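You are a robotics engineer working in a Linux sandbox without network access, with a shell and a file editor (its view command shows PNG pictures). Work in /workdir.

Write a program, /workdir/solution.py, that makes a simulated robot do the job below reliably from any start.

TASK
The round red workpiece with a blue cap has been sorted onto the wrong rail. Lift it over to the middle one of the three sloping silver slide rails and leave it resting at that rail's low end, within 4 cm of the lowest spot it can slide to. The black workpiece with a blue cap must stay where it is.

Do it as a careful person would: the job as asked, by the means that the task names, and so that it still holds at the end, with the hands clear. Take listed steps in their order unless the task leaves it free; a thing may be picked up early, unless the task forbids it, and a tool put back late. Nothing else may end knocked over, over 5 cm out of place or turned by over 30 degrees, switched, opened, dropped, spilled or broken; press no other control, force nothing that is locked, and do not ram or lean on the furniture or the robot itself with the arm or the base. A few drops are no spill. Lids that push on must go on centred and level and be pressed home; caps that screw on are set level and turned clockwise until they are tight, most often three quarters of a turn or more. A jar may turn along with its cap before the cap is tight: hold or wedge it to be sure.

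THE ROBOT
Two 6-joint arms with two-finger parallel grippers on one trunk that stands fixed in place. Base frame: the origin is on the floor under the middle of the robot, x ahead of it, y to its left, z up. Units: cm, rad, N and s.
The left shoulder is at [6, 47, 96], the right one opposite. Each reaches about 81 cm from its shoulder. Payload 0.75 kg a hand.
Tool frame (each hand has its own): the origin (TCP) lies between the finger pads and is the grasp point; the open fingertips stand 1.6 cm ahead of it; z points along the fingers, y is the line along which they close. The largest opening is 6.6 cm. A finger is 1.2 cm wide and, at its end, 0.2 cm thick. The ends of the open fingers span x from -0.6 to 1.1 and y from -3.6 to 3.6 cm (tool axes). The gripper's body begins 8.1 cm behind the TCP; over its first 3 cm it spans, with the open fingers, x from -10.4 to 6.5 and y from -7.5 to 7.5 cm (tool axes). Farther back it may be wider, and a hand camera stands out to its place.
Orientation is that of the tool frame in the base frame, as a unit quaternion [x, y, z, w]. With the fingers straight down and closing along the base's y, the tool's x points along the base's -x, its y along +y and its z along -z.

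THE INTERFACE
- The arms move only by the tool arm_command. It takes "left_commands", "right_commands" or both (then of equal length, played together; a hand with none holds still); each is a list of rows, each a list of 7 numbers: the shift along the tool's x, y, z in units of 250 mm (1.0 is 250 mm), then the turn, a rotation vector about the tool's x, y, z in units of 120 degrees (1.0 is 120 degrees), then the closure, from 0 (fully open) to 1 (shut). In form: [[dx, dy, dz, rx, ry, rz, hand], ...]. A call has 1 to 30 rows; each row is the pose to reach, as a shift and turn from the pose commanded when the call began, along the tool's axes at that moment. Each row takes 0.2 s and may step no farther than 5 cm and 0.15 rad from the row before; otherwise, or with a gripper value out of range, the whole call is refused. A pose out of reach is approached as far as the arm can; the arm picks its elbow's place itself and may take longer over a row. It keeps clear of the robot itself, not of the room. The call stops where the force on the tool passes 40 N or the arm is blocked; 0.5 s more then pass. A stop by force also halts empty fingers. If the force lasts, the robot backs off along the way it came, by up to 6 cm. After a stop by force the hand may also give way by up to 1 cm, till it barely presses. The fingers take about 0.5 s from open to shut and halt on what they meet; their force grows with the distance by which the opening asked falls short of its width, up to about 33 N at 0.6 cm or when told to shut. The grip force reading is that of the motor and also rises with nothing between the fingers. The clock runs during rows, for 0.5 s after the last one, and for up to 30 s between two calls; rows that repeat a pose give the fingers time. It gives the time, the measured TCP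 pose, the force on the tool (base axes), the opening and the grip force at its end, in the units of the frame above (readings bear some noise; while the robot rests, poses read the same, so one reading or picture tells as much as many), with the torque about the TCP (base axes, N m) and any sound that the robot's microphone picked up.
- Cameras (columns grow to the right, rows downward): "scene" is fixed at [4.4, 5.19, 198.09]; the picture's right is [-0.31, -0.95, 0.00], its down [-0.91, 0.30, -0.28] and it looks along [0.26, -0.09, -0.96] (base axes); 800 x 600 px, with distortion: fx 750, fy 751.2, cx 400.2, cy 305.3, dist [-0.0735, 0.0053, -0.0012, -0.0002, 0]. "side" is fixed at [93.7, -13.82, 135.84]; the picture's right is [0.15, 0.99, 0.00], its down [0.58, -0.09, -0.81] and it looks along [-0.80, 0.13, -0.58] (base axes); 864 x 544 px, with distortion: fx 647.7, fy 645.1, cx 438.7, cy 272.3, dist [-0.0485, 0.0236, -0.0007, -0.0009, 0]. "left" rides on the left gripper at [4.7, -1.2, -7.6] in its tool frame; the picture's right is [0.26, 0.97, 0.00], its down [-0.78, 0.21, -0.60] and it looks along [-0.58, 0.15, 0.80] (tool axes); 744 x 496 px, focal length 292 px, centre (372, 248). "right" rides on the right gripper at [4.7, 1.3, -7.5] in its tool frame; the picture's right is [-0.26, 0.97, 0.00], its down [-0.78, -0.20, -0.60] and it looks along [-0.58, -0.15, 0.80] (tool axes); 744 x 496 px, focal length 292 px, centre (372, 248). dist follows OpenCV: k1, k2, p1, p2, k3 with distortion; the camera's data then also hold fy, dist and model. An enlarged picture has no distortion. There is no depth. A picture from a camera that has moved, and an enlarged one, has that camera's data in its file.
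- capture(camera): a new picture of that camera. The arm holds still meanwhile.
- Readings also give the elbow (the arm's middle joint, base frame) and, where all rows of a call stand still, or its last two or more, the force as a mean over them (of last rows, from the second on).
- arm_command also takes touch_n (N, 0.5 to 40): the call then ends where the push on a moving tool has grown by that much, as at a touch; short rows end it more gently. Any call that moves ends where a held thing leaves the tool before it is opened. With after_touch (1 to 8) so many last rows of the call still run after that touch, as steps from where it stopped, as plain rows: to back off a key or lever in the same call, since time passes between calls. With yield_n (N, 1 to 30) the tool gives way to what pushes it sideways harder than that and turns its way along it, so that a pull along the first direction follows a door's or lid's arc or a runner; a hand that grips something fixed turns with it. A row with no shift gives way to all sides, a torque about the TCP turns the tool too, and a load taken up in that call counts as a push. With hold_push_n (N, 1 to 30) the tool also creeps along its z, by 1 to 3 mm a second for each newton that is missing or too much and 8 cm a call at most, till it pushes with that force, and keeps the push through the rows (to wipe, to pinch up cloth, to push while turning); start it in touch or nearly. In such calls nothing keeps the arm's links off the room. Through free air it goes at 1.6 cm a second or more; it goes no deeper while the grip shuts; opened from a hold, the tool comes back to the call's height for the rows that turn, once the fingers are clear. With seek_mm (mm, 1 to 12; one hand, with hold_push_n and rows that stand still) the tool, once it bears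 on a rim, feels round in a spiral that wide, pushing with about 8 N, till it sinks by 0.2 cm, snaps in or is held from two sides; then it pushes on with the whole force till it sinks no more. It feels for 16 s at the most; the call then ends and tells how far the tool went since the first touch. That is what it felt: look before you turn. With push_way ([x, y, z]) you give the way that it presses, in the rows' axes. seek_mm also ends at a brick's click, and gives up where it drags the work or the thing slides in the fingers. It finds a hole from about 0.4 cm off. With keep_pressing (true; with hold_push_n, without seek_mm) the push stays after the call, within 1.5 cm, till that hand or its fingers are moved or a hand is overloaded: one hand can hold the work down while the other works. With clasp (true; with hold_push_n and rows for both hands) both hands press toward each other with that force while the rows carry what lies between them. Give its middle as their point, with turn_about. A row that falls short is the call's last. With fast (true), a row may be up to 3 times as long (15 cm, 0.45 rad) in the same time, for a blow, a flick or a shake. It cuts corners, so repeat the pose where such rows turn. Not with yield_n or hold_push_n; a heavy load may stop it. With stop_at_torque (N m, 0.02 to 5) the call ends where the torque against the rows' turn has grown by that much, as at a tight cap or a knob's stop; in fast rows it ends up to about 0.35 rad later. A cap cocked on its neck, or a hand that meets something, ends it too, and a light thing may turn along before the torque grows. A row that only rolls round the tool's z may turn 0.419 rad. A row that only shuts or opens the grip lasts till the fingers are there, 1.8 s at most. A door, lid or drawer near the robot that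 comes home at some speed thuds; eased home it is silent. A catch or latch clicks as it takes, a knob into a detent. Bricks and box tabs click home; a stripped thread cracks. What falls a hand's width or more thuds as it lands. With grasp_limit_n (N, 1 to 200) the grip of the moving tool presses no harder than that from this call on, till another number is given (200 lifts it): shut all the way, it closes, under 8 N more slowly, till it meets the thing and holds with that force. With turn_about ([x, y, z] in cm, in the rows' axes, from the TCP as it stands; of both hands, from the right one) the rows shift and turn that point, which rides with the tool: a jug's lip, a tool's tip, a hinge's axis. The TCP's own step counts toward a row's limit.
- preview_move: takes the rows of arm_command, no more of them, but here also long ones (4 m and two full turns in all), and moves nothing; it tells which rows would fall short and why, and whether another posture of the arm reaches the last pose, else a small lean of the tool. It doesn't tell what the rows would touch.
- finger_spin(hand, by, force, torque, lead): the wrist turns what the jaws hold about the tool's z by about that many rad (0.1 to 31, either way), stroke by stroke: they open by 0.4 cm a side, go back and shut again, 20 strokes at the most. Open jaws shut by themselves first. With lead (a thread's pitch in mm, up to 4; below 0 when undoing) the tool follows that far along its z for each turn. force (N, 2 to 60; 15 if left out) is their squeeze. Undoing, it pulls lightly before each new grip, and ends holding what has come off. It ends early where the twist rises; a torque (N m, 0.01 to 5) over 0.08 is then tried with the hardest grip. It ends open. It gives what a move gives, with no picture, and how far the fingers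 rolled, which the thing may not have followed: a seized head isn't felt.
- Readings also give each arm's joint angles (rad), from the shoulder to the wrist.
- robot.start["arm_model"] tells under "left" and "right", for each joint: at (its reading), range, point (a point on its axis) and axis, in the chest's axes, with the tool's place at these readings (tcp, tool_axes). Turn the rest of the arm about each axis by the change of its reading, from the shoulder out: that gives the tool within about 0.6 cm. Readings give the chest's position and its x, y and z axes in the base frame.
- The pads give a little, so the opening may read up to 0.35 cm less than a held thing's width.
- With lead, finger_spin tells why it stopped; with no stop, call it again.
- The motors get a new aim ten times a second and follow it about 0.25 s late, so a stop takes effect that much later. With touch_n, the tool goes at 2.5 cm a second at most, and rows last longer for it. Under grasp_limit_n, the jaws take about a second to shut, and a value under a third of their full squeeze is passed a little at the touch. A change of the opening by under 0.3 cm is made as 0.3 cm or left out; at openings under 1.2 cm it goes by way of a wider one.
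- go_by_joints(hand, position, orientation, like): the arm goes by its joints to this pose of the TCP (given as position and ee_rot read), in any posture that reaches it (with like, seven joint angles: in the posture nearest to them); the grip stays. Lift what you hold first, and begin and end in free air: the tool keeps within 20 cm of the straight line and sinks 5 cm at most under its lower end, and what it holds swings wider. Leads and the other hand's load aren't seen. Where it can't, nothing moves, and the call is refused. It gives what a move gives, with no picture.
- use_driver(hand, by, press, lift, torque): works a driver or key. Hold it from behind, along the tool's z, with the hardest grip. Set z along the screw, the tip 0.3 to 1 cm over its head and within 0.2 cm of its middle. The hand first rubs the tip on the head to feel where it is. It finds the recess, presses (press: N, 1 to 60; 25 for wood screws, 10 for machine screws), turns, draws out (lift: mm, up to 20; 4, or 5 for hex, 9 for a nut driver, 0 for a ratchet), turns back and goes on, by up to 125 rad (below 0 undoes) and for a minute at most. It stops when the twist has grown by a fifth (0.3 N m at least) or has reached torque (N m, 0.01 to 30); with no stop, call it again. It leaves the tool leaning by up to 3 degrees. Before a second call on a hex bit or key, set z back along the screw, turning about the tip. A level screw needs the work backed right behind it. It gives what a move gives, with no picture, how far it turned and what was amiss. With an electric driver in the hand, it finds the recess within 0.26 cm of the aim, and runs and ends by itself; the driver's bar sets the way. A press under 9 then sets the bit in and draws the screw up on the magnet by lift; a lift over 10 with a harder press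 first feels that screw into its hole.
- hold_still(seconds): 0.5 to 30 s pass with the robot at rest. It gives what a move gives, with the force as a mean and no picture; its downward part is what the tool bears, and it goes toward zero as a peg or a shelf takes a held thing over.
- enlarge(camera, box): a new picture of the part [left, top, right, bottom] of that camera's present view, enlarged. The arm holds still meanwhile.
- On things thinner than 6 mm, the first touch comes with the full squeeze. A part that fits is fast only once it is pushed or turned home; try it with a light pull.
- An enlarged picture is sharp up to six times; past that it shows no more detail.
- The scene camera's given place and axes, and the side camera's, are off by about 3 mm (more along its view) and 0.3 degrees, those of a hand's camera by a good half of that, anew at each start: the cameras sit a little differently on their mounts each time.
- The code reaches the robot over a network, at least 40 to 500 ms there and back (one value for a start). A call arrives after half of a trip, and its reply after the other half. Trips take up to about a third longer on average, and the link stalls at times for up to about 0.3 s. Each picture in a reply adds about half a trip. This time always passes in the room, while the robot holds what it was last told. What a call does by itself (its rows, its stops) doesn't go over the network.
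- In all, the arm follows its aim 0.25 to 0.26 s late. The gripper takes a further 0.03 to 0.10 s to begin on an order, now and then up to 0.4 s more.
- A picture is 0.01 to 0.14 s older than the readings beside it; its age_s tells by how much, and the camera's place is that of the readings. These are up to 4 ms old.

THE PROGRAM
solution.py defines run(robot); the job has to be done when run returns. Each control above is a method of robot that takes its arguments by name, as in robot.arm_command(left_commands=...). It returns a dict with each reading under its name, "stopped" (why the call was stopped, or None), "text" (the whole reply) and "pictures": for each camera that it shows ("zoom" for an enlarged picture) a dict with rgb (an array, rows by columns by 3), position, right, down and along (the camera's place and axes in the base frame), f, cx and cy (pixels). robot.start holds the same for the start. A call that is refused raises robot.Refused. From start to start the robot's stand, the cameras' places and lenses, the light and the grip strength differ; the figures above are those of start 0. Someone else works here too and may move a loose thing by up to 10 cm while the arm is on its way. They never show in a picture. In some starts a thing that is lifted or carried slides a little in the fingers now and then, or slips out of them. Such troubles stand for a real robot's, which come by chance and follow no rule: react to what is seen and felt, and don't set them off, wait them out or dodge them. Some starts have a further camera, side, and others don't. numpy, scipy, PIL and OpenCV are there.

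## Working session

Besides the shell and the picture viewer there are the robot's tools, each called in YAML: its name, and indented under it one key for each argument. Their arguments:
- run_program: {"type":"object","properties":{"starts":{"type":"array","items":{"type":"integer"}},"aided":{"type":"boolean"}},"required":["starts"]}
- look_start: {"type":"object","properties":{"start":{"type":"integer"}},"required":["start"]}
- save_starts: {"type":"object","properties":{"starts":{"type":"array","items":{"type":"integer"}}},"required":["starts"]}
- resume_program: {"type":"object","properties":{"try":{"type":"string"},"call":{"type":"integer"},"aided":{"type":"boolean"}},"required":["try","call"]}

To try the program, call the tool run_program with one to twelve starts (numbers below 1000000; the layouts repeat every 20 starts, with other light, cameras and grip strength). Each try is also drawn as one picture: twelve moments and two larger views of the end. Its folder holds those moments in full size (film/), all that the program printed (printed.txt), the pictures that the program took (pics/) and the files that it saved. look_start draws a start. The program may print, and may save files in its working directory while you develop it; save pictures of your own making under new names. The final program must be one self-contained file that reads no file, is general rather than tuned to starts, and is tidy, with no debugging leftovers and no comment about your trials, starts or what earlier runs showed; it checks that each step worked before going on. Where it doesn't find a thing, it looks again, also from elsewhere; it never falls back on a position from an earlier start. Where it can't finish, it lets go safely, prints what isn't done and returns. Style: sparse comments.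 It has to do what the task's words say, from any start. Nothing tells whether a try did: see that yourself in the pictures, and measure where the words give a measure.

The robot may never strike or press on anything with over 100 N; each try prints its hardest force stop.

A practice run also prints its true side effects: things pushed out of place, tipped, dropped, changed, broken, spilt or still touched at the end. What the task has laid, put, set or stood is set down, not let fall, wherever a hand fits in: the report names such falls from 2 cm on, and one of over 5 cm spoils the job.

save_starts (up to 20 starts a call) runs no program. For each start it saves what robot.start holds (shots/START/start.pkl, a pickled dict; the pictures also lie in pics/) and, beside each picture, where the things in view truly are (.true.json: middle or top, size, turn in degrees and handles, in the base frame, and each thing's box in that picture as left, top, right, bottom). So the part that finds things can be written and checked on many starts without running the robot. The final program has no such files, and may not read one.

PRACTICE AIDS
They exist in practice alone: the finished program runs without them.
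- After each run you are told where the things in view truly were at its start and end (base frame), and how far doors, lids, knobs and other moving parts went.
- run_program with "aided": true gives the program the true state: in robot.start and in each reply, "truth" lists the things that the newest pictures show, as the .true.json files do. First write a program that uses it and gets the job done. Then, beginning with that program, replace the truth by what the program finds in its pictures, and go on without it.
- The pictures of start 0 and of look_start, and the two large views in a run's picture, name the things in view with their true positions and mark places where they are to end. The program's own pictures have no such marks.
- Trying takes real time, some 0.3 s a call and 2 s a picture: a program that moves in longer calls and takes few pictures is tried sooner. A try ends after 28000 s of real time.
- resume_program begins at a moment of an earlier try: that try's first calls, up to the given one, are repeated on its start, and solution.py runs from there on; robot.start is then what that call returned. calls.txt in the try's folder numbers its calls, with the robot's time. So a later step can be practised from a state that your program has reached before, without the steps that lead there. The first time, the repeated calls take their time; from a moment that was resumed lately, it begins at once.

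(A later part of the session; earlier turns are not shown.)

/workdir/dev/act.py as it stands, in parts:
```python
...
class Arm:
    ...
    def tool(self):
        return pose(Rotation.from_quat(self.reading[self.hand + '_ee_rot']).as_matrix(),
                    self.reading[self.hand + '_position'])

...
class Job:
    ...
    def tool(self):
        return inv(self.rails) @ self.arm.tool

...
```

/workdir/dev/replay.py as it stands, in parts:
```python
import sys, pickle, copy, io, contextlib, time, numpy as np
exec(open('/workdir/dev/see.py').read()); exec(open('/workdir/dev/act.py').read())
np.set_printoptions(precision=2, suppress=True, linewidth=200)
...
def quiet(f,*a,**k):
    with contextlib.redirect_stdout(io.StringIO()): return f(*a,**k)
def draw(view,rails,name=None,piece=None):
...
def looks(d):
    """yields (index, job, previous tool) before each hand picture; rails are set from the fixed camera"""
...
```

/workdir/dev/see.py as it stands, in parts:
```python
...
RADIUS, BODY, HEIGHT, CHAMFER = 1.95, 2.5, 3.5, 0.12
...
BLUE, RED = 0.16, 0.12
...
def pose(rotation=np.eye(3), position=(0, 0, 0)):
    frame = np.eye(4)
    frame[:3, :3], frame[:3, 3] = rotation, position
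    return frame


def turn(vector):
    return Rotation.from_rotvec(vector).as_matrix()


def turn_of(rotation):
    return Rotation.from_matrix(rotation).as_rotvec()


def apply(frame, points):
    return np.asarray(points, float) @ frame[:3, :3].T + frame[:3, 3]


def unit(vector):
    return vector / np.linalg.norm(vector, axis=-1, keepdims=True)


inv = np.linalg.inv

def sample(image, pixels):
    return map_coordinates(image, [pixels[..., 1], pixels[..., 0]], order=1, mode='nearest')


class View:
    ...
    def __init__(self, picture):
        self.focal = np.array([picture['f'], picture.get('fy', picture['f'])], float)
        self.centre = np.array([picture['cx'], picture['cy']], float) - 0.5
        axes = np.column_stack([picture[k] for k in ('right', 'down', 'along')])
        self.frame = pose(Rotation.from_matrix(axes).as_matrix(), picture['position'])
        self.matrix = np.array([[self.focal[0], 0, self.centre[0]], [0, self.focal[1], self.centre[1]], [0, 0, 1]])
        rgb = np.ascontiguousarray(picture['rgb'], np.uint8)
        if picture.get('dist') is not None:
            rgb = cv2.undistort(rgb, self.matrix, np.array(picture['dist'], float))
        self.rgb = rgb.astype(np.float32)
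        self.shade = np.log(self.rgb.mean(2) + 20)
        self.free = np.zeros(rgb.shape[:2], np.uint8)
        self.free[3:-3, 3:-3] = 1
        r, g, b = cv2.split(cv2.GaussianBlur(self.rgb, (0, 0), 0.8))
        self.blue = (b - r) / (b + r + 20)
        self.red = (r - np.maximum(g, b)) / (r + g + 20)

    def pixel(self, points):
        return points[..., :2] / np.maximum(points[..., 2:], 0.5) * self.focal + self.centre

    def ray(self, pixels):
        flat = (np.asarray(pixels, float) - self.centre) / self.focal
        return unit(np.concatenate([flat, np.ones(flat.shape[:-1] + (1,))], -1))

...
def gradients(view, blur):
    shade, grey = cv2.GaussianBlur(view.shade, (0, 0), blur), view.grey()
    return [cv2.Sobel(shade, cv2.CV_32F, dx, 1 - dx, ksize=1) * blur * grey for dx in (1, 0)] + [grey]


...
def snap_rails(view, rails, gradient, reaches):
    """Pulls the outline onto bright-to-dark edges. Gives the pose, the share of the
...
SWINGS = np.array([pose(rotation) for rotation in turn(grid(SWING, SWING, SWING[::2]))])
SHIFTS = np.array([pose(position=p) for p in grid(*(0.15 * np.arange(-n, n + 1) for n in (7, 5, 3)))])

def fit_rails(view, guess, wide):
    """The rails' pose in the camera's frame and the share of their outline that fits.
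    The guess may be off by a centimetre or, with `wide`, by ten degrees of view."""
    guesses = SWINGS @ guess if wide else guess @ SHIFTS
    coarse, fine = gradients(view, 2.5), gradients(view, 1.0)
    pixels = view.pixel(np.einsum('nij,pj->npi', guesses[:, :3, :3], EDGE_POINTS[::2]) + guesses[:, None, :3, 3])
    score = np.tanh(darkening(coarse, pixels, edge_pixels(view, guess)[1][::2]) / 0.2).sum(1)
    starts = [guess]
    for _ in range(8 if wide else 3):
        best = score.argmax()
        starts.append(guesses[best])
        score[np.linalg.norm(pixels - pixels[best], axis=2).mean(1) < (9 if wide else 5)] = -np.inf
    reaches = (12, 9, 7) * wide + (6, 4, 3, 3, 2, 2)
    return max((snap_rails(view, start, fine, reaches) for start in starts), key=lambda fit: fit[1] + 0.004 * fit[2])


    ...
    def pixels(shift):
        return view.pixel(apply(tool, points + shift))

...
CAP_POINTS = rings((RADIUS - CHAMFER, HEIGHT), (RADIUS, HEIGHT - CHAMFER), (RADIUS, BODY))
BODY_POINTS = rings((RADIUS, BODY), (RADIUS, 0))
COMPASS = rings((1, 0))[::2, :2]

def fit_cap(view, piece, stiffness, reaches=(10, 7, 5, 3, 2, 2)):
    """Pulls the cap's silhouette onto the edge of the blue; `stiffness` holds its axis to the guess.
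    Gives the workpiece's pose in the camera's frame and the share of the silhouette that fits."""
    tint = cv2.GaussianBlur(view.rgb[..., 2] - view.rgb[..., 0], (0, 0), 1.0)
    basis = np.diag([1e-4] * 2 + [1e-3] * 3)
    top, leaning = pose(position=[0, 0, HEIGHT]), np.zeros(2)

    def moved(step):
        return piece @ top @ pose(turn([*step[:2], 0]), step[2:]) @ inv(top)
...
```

View /workdir/dev/m.jpg

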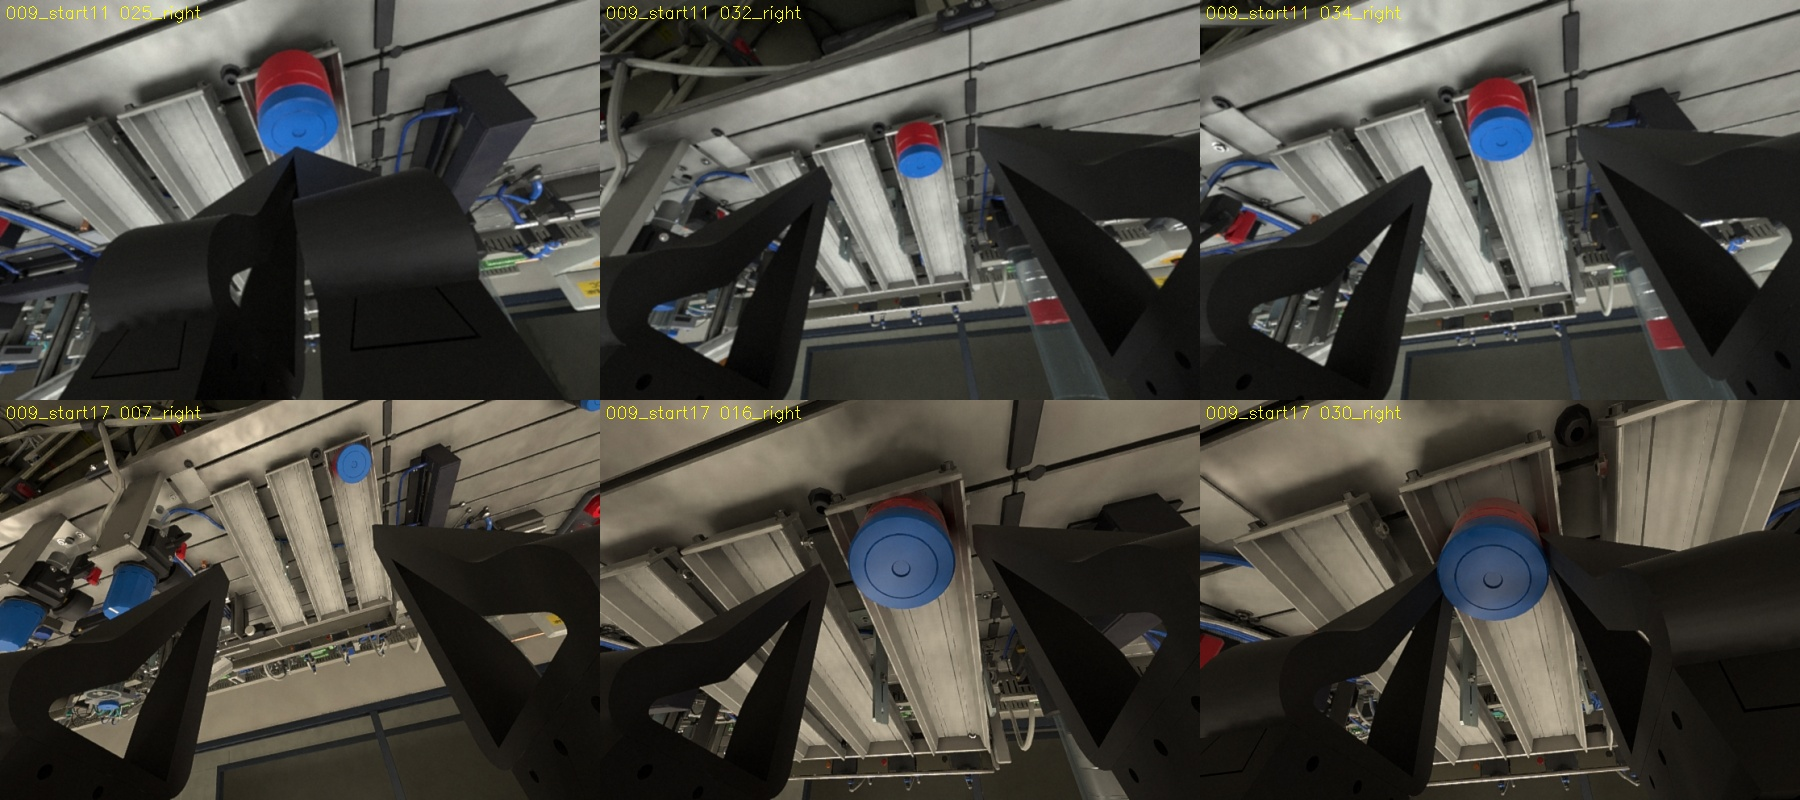

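```bash
cd /workdir; cat > dev/t9.py <<'E'
exec(open('/workdir/dev/replay.py').read())
for d in sys.argv[2:]:
    print(d); last=None
    for k,(i,job,prev) in enumerate(looks(d)):
        if k>=int(sys.argv[1]): break
        ok=quiet(job.look,prev is None); s,e,c=job.dbg
        v=job.view; g=inv(job.camera)@job.rails
        r,s1,e1=fit_rails(v,g,True)
        r,s2,e2=snap_rails(v,r,gradients(v,1.0),(4,)*15+(3,)*10+(2,)*5)
        c=inv(g)@r; job.rails=job.camera@r
        c2=np.eye(4) if last is None else inv(last)@job.rails; last=job.rails
        p=quiet(job.find_piece)
        print('  %d std %.2f wide %.2f conv %.2f/%d'%(i,s,s1,s2,e2),'unconv',c[:3,3],np.degrees(turn_of(c[:3,:3])),'vs last',c2[:3,3],np.degrees(turn_of(c2[:3,:3])),'piece',None if p is None else p[:3,3])
E
python3 dev/t9.py 4 runs/009_start17 runs/009_start8 runs/009_start14 runs/009_start16 runs/008_start1
```

```text
runs/009_start17
  6 std 0.82 wide 0.82 conv 0.82/48 unconv [ 0. -0. -0.] [ 0.01 -0.02  0.  ] vs last [0. 0. 0.] [0. 0. 0.] piece [ 2.22  7.6  -0.01]
  8 std 0.46 wide 0.92 conv 0.92/52 unconv [-0.86  1.16  0.3 ] [ 0.85 -0.22  1.49] vs last [-0.86  1.16  0.3 ] [ 0.85 -0.22  1.49] piece [2.12 7.5  0.14]
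  10 std 0.92 wide 0.92 conv 0.92/49 unconv [-0.  0.  0.] [-0.01  0.01 -0.  ] vs last [ 0.09 -0.12  0.17] [-0.16 -0.12 -0.56] piece [ 2.19  7.63 -0.  ]
  12 std 0.90 wide 0.90 conv 0.91/50 unconv [-0.  0.  0.] [-0.    0.01 -0.  ] vs last [-0.34  0.22  0.03] [0.12 0.12 0.17] piece [2.14 7.66 0.02]
runs/009_start8
  5 std 0.80 wide 0.80 conv 0.80/47 unconv [0. 0. 0.] [ 0.01 -0.01  0.  ] vs last [0. 0. 0.] [0. 0. 0.] piece [2.19 7.57 0.09]
  7 std 0.56 wide 0.87 conv 0.87/53 unconv [ 0.74 -1.19 -0.12] [-0.57 -0.11 -1.48] vs last [ 0.74 -1.19 -0.12] [-0.57 -0.11 -1.48] piece [2.1  7.53 0.12]
  9 std 0.90 wide 0.90 conv 0.90/52 unconv [-0. -0.  0.] [ 0.  0. -0.] vs last [-0.04  0.36 -0.14] [0.57 0.06 0.76] piece [ 2.22  7.62 -0.08]
  11 std 0.90 wide 0.90 conv 0.89/51 unconv [-0. -0.  0.] [0. 0. 0.] vs last [ 0.32 -0.36  0.  ] [-0.09 -0.05 -0.64] piece [2.12 7.64 0.05]
runs/009_start14
  6 std 0.90 wide 0.90 conv 0.89/48 unconv [0. 0. 0.] [-0.   -0.01 -0.01] vs last [0. 0. 0.] [0. 0. 0.] piece [ 2.22  7.61 -0.05]
  8 std 0.90 wide 0.90 conv 0.90/54 unconv [ 0.  0. -0.] [ 0.   -0.01  0.  ] vs last [ 0.06  0.16 -0.1 ] [ 0.26 -0.32  0.05] piece [2.16 7.56 0.03]
  10 std 0.90 wide 0.90 conv 0.90/53 unconv [-0.  0.  0.] [-0.  0. -0.] vs last [0.05 0.05 0.11] [ 0.04  0.03 -0.05] piece [ 2.21  7.62 -0.04]
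  12 std 0.88 wide 0.88 conv 0.88/52 unconv [-0.  0.  0.] [-0.  0. -0.] vs last [-0.01  0.05 -0.05] [ 0.03 -0.04  0.06] piece [2.13 7.63 0.03]
runs/009_start16
  6 std 0.81 wide 0.81 conv 0.81/47 unconv [-0. -0. -0.] [ 0. -0.  0.] vs last [0. 0. 0.] [0. 0. 0.] piece [ 2.23  7.58 -0.04]
  8 std 0.83 wide 0.83 conv 0.83/54 unconv [-0.    0.    0.01] [-0.03  0.04 -0.01] vs last [ 0.86 -0.36 -0.15] [-0.08 -0.25 -1.18] piece [ 2.22  7.55 -0.1 ]
  10 std 0.94 wide 0.94 conv 0.94/54 unconv [ 0.  0. -0.] [-0.02 -0.01 -0.  ] vs last [ 0.57 -0.01 -0.08] [ 0.53 -0.28  0.51] piece [1.1  7.63 0.51]
  12 std 0.92 wide 0.92 conv 0.92/52 unconv [ 0. -0. -0.] [0. 0. 0.] vs last [ 0.38 -0.16 -0.04] [-0.   -0.09 -0.43] piece [ 2.15  7.63 -0.03]
runs/008_start1
  6 std 0.80 wide 0.80 conv 0.80/49 unconv [-0.  0.  0.] [-0.  0. -0.] vs last [0. 0. 0.] [0. 0. 0.] piece [ 2.24  7.6  -0.14]
  8 std 0.81 wide 0.81 conv 0.81/51 unconv [ 0.   -0.   -0.01] [ 0.05 -0.09  0.01] vs last [-0.42  0.15  0.1 ] [0.95 0.05 0.5 ] piece [ 2.25  7.59 -0.14]
  10 std 0.81 wide 0.81 conv 0.81/40 unconv [-0.  0.  0.] [-0.  0. -0.] vs last [-0.58  0.06 -0.13] [-0.3  -0.13 -0.3 ] piece [ 2.22  7.59 -0.02]
  13 std 0.81 wide 0.81 conv 0.81/51 unconv [ 0. -0.  0.] [-0. -0.  0.] vs last [ 0.55 -0.05  0.21] [0.21 0.31 0.3 ] piece [ 2.27  7.59 -0.2 ]
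```

```bash
cd /workdir; python3 - <<'E'
s=open('/workdir/dev/see.py').read()
s=s.replace("for n in (7, 5, 3)","for n in (10, 10, 3)").replace("off by a centimetre or","off by 1.5 cm or")
s=s.replace("""        self.blue = (b - r) / (b + r + 20)
        self.red = (r - np.maximum(g, b)) / (r + g + 20)
""","""        self.blue = (b - r) / (b + r + 20)
        self.red = (r - np.maximum(g, b)) / (r + g + 20)
        self.tints = [cv2.GaussianBlur(tint, (0, 0), 0.6) for tint in (b - r, r - g)]
""")
a=s.index("def fit_cap(")
s=s[:a]+'''def piece_edges(view, piece, reach):
    """Silhouette points of cap and body with their outward directions, the distance from
    each to the edge of its colour (nan where there is none), and which are the cap's."""
    steps, rows = np.arange(-reach, reach + 0.1, 0.25), []
    cap_in_front = inv(piece)[2, 3] > BODY
    for is_cap, points, tint, strong in ((True, CAP_POINTS, view.tints[0], view.blue > BLUE),
                                         (False, BODY_POINTS, view.tints[1], view.red > RED)):
        rim = points[(view.pixel(apply(piece, points)) @ COMPASS.T).argmax(0)]
        at = view.pixel(apply(piece, rim))
        line = at[:, None] + steps[:, None] * COMPASS[:, None]
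        fall = sample(tint, line - 0.75 * COMPASS[:, None]) - sample(tint, line + 0.75 * COMPASS[:, None])
        offset = steps[fall.argmax(1)]
        edge = at + offset[:, None] * COMPASS
        found = (fall.max(1) > 5) & sample(strong, edge - 2.5 * COMPASS)
        found &= (edge > 2).all(1) & (edge < np.array(tint.shape[::-1]) - 3).all(1)
        shown = (rim[:, 2] != BODY) | (is_cap == cap_in_front)
        rows.append(np.column_stack([rim, COMPASS, np.where(found, offset, np.nan), [is_cap] * len(rim)])[shown])
    rows = np.vstack(rows)
    return rows[:, :3], rows[:, 3:5], rows[:, 5], rows[:, 6] > 0


def fit_piece(view, piece, stiffness=300):
    """Pulls the workpiece's silhouette onto the edges of its blue and its red; `stiffness` holds
    its axis to the guess. Gives its pose in the camera's frame and the share of the outline that fits."""
    basis = np.diag([1e-4] * 2 + [1e-3] * 3)
    top, leaning = pose(position=[0, 0, HEIGHT]), np.zeros(2)

    def moved(step):
        return piece @ top @ pose(turn([*step[:2], 0]), step[2:]) @ inv(top)

    for reach in (12, 9, 7, 5, 3, 2, 2):
        rim, out, offset, is_cap = piece_edges(view, piece, reach)
        trust, found = np.where(is_cap, 1.0, 0.3), ~np.isnan(offset)
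        if found.sum() < 30:
            return piece, 0.0
        at = view.pixel(apply(piece, rim))
        slope = np.array([((view.pixel(apply(moved(k), rim)) - at) * out).sum(1) / k.sum() for k in basis]).T[found]
        prior, step = np.diag([stiffness] * 2 + [0.1] * 3), np.zeros(5)
        for scale in (2, 1, 0.5, 0.3, 0.3):
            weight = trust[found] / (1 + ((offset[found] - slope @ step) / (scale * reach)) ** 2) ** 2
            step = np.linalg.solve(slope.T @ (slope * weight[:, None]) + prior,
                                   slope.T @ (weight * offset[found]) - prior @ np.r_[leaning, 0, 0, 0])
        piece, leaning = moved(step), leaning + step[:2]
    return piece, float(np.average(np.abs(offset) < 1.0, weights=trust))


def standing(axis, position):
    """A pose with its z along `axis`."""
    return pose(Rotation.align_vectors([axis], [[0, 0, 1]])[0].as_matrix(), position)


def find_pieces(view, upright):
    """Poses (camera frame) of the things with a round blue cap and red beside it,
    in any attitude. Where the picture leaves the axis open, it is taken as `upright`."""
    blue = cv2.morphologyEx((view.blue > BLUE).astype(np.uint8), cv2.MORPH_OPEN, np.ones((5, 5), np.uint8))
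    red = view.ray(np.argwhere(view.red > 1.3 * RED)[:, ::-1])
    for contour in cv2.findContours(blue, cv2.RETR_EXTERNAL, cv2.CHAIN_APPROX_NONE)[0]:
        if cv2.contourArea(contour) < 300:
            continue
        rays = view.ray(contour[:, 0])
        middle = unit(rays.mean(0))
        size = np.percentile(np.arccos((rays @ middle).clip(-1, 1)), 85)
        beside = red[red @ middle > np.cos(1.9 * size)]
        if len(beside) < 15:
            continue
        away = unit(np.cross(middle, np.cross(middle, beside.mean(0))))
        axes = [upright] + [np.sin(tilt) * away - np.cos(tilt) * middle for tilt in np.radians(np.arange(15, 125, 15))]
        centre = middle * RADIUS / np.tan(size)
        fits = [fit_piece(view, standing(axis, centre - (HEIGHT - 0.5) * axis)) for axis in axes]
        piece, share = max(fits, key=lambda fit: fit[1] + 0.08 * (fit is fits[0]))
        if share > 0.5:
            yield piece, share
'''
s=s.replace("""def sample(image, pixels):
    return map_coordinates(image, [pixels[..., 1], pixels[..., 0]], order=1, mode='nearest')
""","""def sample(image, pixels):
    order = 0 if image.dtype == bool else 1
    return map_coordinates(image, [pixels[..., 1], pixels[..., 0]], order=order, mode='nearest')
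""")
open('/workdir/dev/see.py','w').write(s)
E
cat > dev/t10.py <<'E'
exec(open('/workdir/dev/replay.py').read())
for d in sys.argv[2:]:
    print(d)
    for k,(i,job,prev) in enumerate(looks(d)):
        if k>=int(sys.argv[1]): break
        ok=quiet(job.look,prev is None); s,e,c=job.dbg
        to=inv(job.rails)@job.camera; t=time.time()
        fs=[(to@p,sh) for p,sh in find_pieces(job.view,to[2,:3])]
        tr=[(x['centre'],x['tilt']) for x in job.robot.log[i][2].get('truth',[]) if x['name']=='capped workpiece' and x['centre'][1]<20]
        print('  %d rails %.2f z %.1f t %.2f'%(i,s,job.tool[2,3],time.time()-t),tr,' | '.join('%s %s %.2f'%(p[:3,3],p[:3,2],sh) for p,sh in fs))
E
python3 dev/t10.py 13 runs/009_start11 runs/009_start17 runs/009_start16; python3 dev/t10.py 30 runs/006_start3 | tail -14
```

```text
runs/009_start11
  6 rails 0.77 z 23.0 t 0.32 [([42.8, -0.6, 81.3], 21)] [ -0.96 -12.41  20.01] [0.95 0.29 0.11] 0.57 | [ 2.37  7.64 -0.34] [-0.02 -0.    1.  ] 0.97
  8 rails 0.82 z 15.1 t 0.15 [([42.8, -0.6, 81.3], 21)] [ 2.4   7.55 -0.17] [-0.05  0.01  1.  ] 0.62
  10 rails 0.88 z 10.7 t 0.34 [([42.8, -0.6, 81.3], 21)] [ 2.35  7.72 -0.03] [-0.04 -0.05  1.  ] 0.81
  12 rails 0.88 z 6.2 t 0.17 [([42.8, -0.6, 81.3], 21)] [2.34 7.54 0.01] [-0.07  0.03  1.  ] 0.86
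  14 rails 0.88 z 4.1 t 0.14 [([42.8, -0.6, 81.3], 21)] [ 2.44  7.55 -0.11] [-0.09  0.03  1.  ] 0.80
  16 rails 0.86 z 3.2 t 0.15 [([42.8, -0.6, 81.3], 21)] [ 2.2   7.63 -0.07] [-0.01  0.    1.  ] 0.81
  18 rails 0.81 z 3.1 t 0.14 [([42.8, -0.6, 81.3], 21)] [ 2.23  7.64 -0.11] [-0.01 -0.01  1.  ] 0.78
  21 rails 0.75 z 8.7 t 0.16 [([42.0, -0.7, 81.8], 6)] [1.04 7.42 1.78] [ 0.46 -0.01  0.89] 0.88
  25 rails 0.82 z 14.1 t 0.15 [([42.0, -0.7, 81.8], 6)] [1.15 7.47 0.88] [0.45 0.   0.89] 0.59
  27 rails 0.85 z 15.1 t 0.14 [([42.0, -0.7, 81.8], 6)] [1.21 7.55 0.72] [ 0.47 -0.01  0.88] 1.00
  29 rails 0.86 z 10.4 t 0.31 [([42.0, -0.7, 81.8], 6)] [1.2  7.55 0.78] [ 0.45 -0.    0.89] 0.96
  31 rails 0.84 z 5.9 t 0.24 [([42.0, -0.7, 81.8], 6)] [1.17 7.56 0.82] [0.45 0.   0.89] 0.86
  35 rails 0.81 z 15.0 t 0.20 [([42.0, -0.7, 81.8], 6)] 
runs/009_start17
  6 rails 0.82 z 26.3 t 0.33 [([42.8, -0.6, 81.3], 21)] [  0.31 -14.88  18.26] [0.88 0.46 0.09] 0.51 | [ 2.25  7.54 -0.03] [-0.01  0.02  1.  ] 0.96
  8 rails 0.92 z 14.7 t 0.17 [([42.8, -0.6, 81.3], 21)] [2.21 7.52 0.1 ] [-0.03 -0.    1.  ] 0.92
  10 rails 0.92 z 9.6 t 0.36 [([42.8, -0.6, 81.3], 21)] [2.3  7.72 0.01] [-0.04 -0.03  1.  ] 0.86
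  12 rails 0.90 z 5.0 t 0.17 [([42.8, -0.6, 81.3], 21)] [2.17 7.67 0.01] [-0.01 -0.    1.  ] 0.77
  14 rails 0.88 z 3.3 t 0.18 [([42.8, -0.6, 81.3], 21)] [ 2.3   7.6  -0.09] [-0.05  0.01  1.  ] 0.77
  16 rails 0.85 z 3.1 t 0.18 [([42.6, -0.8, 81.6], 21)] [2.19 7.43 0.3 ] [-0.02  0.01  1.  ] 0.77
  18 rails 0.87 z 5.8 t 0.17 [([42.5, -0.7, 84.4], 21)] [3.02 7.51 2.94] [-0.01 -0.01  1.  ] 0.76
  20 rails 0.73 z 6.1 t 0.29 [([42.7, -8.1, 84.8], 21)] [3.51 0.1  3.25] [-0.01 -0.02  1.  ] 0.70
  22 rails 0.82 z 4.7 t 0.31 [([43.2, -8.3, 83.6], 21)] [ 3.37 -0.08  1.82] [-0.02 -0.03  1.  ] 0.76
  24 rails 0.82 z 3.5 t 0.25 [([43.6, -8.3, 82.4], 21)] [ 3.35 -0.13  0.66] [-0.01 -0.01  1.  ] 0.75
  26 rails 0.81 z 2.8 t 0.26 [([43.9, -8.3, 81.8], 21)] [ 3.37 -0.05 -0.06] [-0.01 -0.01  1.  ] 0.72
runs/009_start16
  6 rails 0.81 z 23.4 t 0.37 [([42.8, -0.6, 81.3], 21)] [ 2.27  7.55 -0.04] [-0.01  0.01  1.  ] 0.97
  8 rails 0.83 z 16.8 t 0.15 [([42.8, -0.6, 81.3], 21)] [ 2.33  7.56 -0.12] [-0.03  0.    1.  ] 0.81
  10 rails 0.94 z 10.2 t 0.29 [([42.8, -0.6, 81.3], 21)] [ 2.3   7.74 -0.05] [-0.03 -0.04  1.  ] 0.69
  12 rails 0.92 z 5.8 t 0.17 [([42.8, -0.6, 81.3], 21)] [ 2.13  7.64 -0.02] [ 0.01 -0.    1.  ] 0.85
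  14 rails 0.90 z 6.1 t 0.21 [([42.8, -0.6, 81.3], 21)] [ 2.39  7.59 -0.06] [-0.08  0.01  1.  ] 0.88
  16 rails 0.86 z 4.3 t 0.16 [([42.8, -0.6, 81.3], 21)] [ 2.48  7.57 -0.13] [-0.11  0.02  0.99] 0.69
  18 rails 0.84 z 3.5 t 0.15 [([42.8, -0.6, 81.3], 21)] [ 2.44  7.58 -0.14] [-0.09  0.02  1.  ] 0.72
  20 rails 0.88 z 3.3 t 0.17 [([42.8, -0.6, 81.3], 21)] [ 2.52  7.58 -0.13] [-0.12  0.02  0.99] 0.65
  22 rails 0.86 z 3.2 t 0.18 [([42.8, -0.6, 81.3], 21)] [ 2.13  7.69 -0.05] [ 0.01 -0.01  1.  ] 0.73
  24 rails 0.83 z 6.6 t 0.17 [([43.2, -0.4, 85.1], 21)] [3.91 7.92 3.34] [-0.01 -0.02  1.  ] 0.76
  26 rails 0.76 z 6.3 t 0.33 [([42.4, -8.4, 84.6], 20)] [ 3.18 -0.17  3.07] [ 0.02 -0.01  1.  ] 0.78
  28 rails 0.85 z 4.9 t 0.39 [([42.9, -8.4, 83.2], 21)] [ 2.92 -0.18  1.62] [ 0.01 -0.01  1.  ] 0.81
  30 rails 0.85 z 3.8 t 0.25 [([43.4, -7.9, 82.2], 21)] [3.12 0.28 0.53] [ 0.   -0.01  1.  ] 0.81
  26 rails 0.93 z 5.2 t 0.15 [([37.1, -0.8, 82.3], 13)] [2.14 7.47 1.6 ] [ 0.05 -0.    1.  ] 0.93
  28 rails 0.85 z 5.8 t 0.15 [([36.7, -0.5, 82.4], 11)] [0.96 7.76 1.46] [ 0.52 -0.    0.85] 0.93
  30 rails 0.89 z 6.7 t 0.26 [([37.8, -0.6, 83.7], 10)] [2.43 7.65 2.29] [ 0.52 -0.01  0.86] 0.89
  32 rails 0.84 z 7.0 t 0.34 [([37.7, -8.0, 84.0], 10)] [2.56 0.21 2.6 ] [ 0.52 -0.02  0.85] 0.91
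  34 rails 0.84 z 6.4 t 0.29 [([37.9, -8.3, 83.5], 10)] [ 2.52 -0.13  2.04] [ 0.52 -0.    0.86] 0.95
  36 rails 0.79 z 5.6 t 0.22 [([38.8, -7.7, 82.9], 10)] [3.13 0.48 1.18] [ 0.51 -0.01  0.86] 0.94
  38 rails 0.82 z 5.6 t 0.24 [([38.4, -8.1, 82.8], 10)] [2.77 0.1  1.2 ] [ 0.52 -0.01  0.86] 0.89
  40 rails 0.80 z 5.4 t 0.30 [([38.4, -8.2, 82.6], 11)] [ 2.62 -0.    1.04] [ 0.52 -0.01  0.85] 0.91
  42 rails 0.81 z 5.1 t 0.26 [([38.5, -7.9, 82.5], 13)] [2.64 0.24 0.94] [0.56 0.03 0.83] 0.93
  44 rails 0.80 z 4.7 t 0.16 [([38.5, -7.8, 82.5], 15)] [2.64 0.37 0.99] [0.58 0.02 0.81] 0.90
  46 rails 0.73 z 3.0 t 0.19 [([38.6, -8.1, 81.6], 21)] [ 3.38 -0.   -0.12] [-0.08  0.02  1.  ] 0.62
  48 rails 0.76 z 3.0 t 0.18 [([38.8, -8.3, 81.7], 21)] [ 3.6  -0.16 -0.14] [-0.08  0.02  1.  ] 0.64
  52 rails 0.91 z 24.5 t 0.32 [([37.7, -8.3, 81.3], 21)] [ 2.26  0.03 -0.03] [-0.02 -0.03  1.  ] 0.90
  54 rails 0.84 z 15.0 t 0.14 [([37.7, -8.3, 81.3], 21)] [ 2.41  0.06 -0.09] [-0.01 -0.04  1.  ] 0.95
```

```bash
cd /workdir; cat > dev/t11.py <<'E'
exec(open('/workdir/dev/replay.py').read())
ims=[]
_fp=fit_piece
def fit_piece(v,p,s=300):
    r=_fp(v,p,s); q=TO@r[0]; g=TO@p; print('     ',g[:3,3],g[:3,2],'->',q[:3,3],q[:3,2],round(r[1],2)); return r
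for i,job,prev in looks('runs/009_start11'):
    quiet(job.look,prev is None)
    if i in (8,21,25,35):
        v=job.view; TO=inv(job.rails)@job.camera; print(i)
        ps=list(find_pieces(v,TO[2,:3]))
        c=v.pixel(apply(inv(TO),[2,7.6,2.5])).astype(int)
        im=draw(v,None,None,ps[0][0] if ps else None)
        ims.append(cv2.resize(im[max(c[1]-80,0):c[1]+80,c[0]-80:c[0]+80],(420,420)))
    if i>35: break
cv2.imwrite('dev/m.jpg',np.hstack(ims))
E
python3 dev/t11.py
```

```text
8
      [1.86 7.46 0.37] [ 0. -0.  1.] -> [ 2.4   7.55 -0.17] [-0.05  0.01  1.  ] 0.62
      [2.41 7.76 0.44] [-0.18 -0.1   0.98] -> [ 2.88  7.76 -0.28] [-0.2  -0.05  0.98] 0.62
      [1.87 7.2  0.38] [-0.    0.09  1.  ] -> [ 2.42  7.45 -0.11] [-0.06  0.04  1.  ] 0.59
      [1.33 6.65 0.53] [0.18 0.27 0.95] -> [2.07 6.89 0.32] [0.03 0.21 0.98] 0.49
      [0.83 6.16 0.88] [0.35 0.43 0.83] -> [1.4  6.69 0.49] [0.26 0.27 0.93] 0.29
      [0.39 5.75 1.39] [0.49 0.57 0.66] -> [0.47 6.58 0.36] [0.54 0.33 0.78] 0.27
      [0.06 5.47 2.04] [0.6  0.66 0.44] -> [-0.18  6.51  1.38] [0.81 0.36 0.46] 0.54
      [-0.15  5.32  2.78] [0.67 0.72 0.2 ] -> [ 2.6   8.15 -3.69] [0.69 0.7  0.18] 0.42
      [-0.22  5.31  3.56] [ 0.69  0.72 -0.06] -> [ 3.28  8.65 -4.22] [ 0.67  0.74 -0.09] 0.42
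21
      [ 3.63 -6.09  4.14] [-0.  0.  1.] -> [ 3.63 -6.09  4.14] [-0.  0.  1.] 0.0
      [ 3.84 -8.82  5.91] [-0.07  0.91  0.41] -> [ 3.84 -8.82  5.91] [-0.07  0.91  0.41] 0.0
      [ 3.17 -8.94  6.3 ] [0.15 0.95 0.28] -> [ 3.17 -8.94  6.3 ] [0.15 0.95 0.28] 0.0
      [ 2.54 -8.86  6.74] [0.36 0.92 0.13] -> [ 2.54 -8.86  6.74] [0.36 0.92 0.13] 0.0
      [ 1.97 -8.59  7.22] [ 0.55  0.83 -0.03] -> [ 1.97 -8.59  7.22] [ 0.55  0.83 -0.03] 0.0
      [ 1.52 -8.16  7.68] [ 0.7   0.69 -0.18] -> [ 1.52 -8.16  7.68] [ 0.7   0.69 -0.18] 0.0
      [ 1.21 -7.58  8.11] [ 0.81  0.5  -0.33] -> [ 1.21 -7.58  8.11] [ 0.81  0.5  -0.33] 0.0
      [ 1.07 -6.9   8.48] [ 0.85  0.27 -0.45] -> [ 1.07 -6.9   8.48] [ 0.85  0.27 -0.45] 0.0
      [ 1.1  -6.17  8.75] [ 0.84  0.02 -0.54] -> [ 1.1  -6.17  8.75] [ 0.84  0.02 -0.54] 0.0
      [2.26 7.39 1.77] [-0.  0.  1.] -> [1.04 7.42 1.78] [ 0.46 -0.01  0.89] 0.88
      [2.44 7.3  1.77] [-0.06  0.03  1.  ] -> [2.57 7.69 1.46] [-0.03 -0.1   0.99] 0.22
      [1.66 7.41 1.83] [ 0.2  -0.01  0.98] -> [1.04 7.42 1.79] [ 0.46 -0.01  0.89] 0.89
      [0.93 7.53 2.08] [ 0.44 -0.05  0.9 ] -> [1.02 7.42 1.8 ] [ 0.46 -0.01  0.89] 0.89
      [0.29 7.64 2.51] [ 0.66 -0.08  0.75] -> [1.01 7.43 1.81] [ 0.47 -0.01  0.88] 0.9
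      [-0.22  7.73  3.1 ] [ 0.83 -0.11  0.55] -> [0.96 7.44 1.85] [ 0.48 -0.02  0.88] 0.84
      [-0.56  7.79  3.81] [ 0.94 -0.13  0.32] -> [0.66 7.5  2.05] [ 0.96 -0.11  0.26] 0.56
      [-0.7   7.83  4.58] [ 0.99 -0.15  0.06] -> [-0.05  7.63  3.6 ] [ 0.99 -0.12  0.02] 0.48
      [-0.65  7.84  5.36] [ 0.97 -0.15 -0.2 ] -> [-0.35  7.7   4.52] [ 0.98 -0.12 -0.17] 0.48
25
      [ 2.52  8.33 -1.  ] [-0. -0.  1.] -> [1.5  7.52 0.93] [ 0.33 -0.04  0.94] 0.4
      [ 3.01  8.95 -0.9 ] [-0.16 -0.21  0.96] -> [3.33 7.99 0.51] [-0.17 -0.13  0.98] 0.16
      [ 2.33  8.58 -0.99] [ 0.06 -0.08  0.99] -> [1.32 7.48 1.02] [ 0.38 -0.03  0.92] 0.44
      [ 1.66  8.18 -0.87] [0.29 0.05 0.96] -> [1.19 7.48 0.93] [ 0.43 -0.01  0.9 ] 0.58
      [ 1.05  7.8  -0.57] [0.49 0.18 0.85] -> [1.15 7.47 0.88] [0.45 0.   0.89] 0.59
      [ 0.54  7.45 -0.08] [0.66 0.29 0.69] -> [ 3.81 10.63 -9.83] [0.77 0.14 0.62] 0.37
      [0.17 7.16 0.54] [0.78 0.39 0.49] -> [ 3.3  10.2  -8.85] [0.87 0.2  0.46] 0.45
      [-0.05  6.96  1.27] [0.85 0.46 0.24] -> [ 3.47 10.57 -8.63] [0.88 0.42 0.24] 0.53
      [-0.09  6.84  2.04] [ 0.87  0.5  -0.01] -> [0.92 7.26 1.27] [ 0.89  0.45 -0.03] 0.32
35
      [ 2.54  8.17 -0.76] [ 0. -0.  1.] -> [1.62 7.54 0.7 ] [ 0.32 -0.02  0.95] 0.43
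      [ 2.98  8.82 -0.66] [-0.15 -0.22  0.97] -> [3.24 7.98 0.56] [-0.16 -0.14  0.98] 0.18
      [ 2.29  8.48 -0.73] [ 0.08 -0.1   0.99] -> [1.36 7.52 0.85] [ 0.39 -0.02  0.92] 0.51
      [ 1.61  8.11 -0.61] [0.31 0.02 0.95] -> [ 3.97 11.08 -7.91] [ 0.5  -0.09  0.86] 0.28
      [ 0.99  7.74 -0.29] [0.52 0.14 0.84] -> [ 3.07 10.29 -7.08] [0.66 0.02 0.75] 0.38
      [0.48 7.41 0.2 ] [0.69 0.25 0.68] -> [ 2.64  9.68 -6.74] [0.76 0.13 0.64] 0.41
      [0.11 7.13 0.83] [0.81 0.35 0.47] -> [ 2.28  9.25 -6.17] [0.85 0.22 0.49] 0.42
      [-0.1   6.92  1.55] [0.88 0.42 0.23] -> [ 4.18 11.49 -9.26] [0.9  0.39 0.21] 0.45
      [-0.12  6.79  2.33] [ 0.89  0.46 -0.03] -> [ 4.08 11.36 -8.64] [ 0.91  0.42 -0.04] 0.34
```

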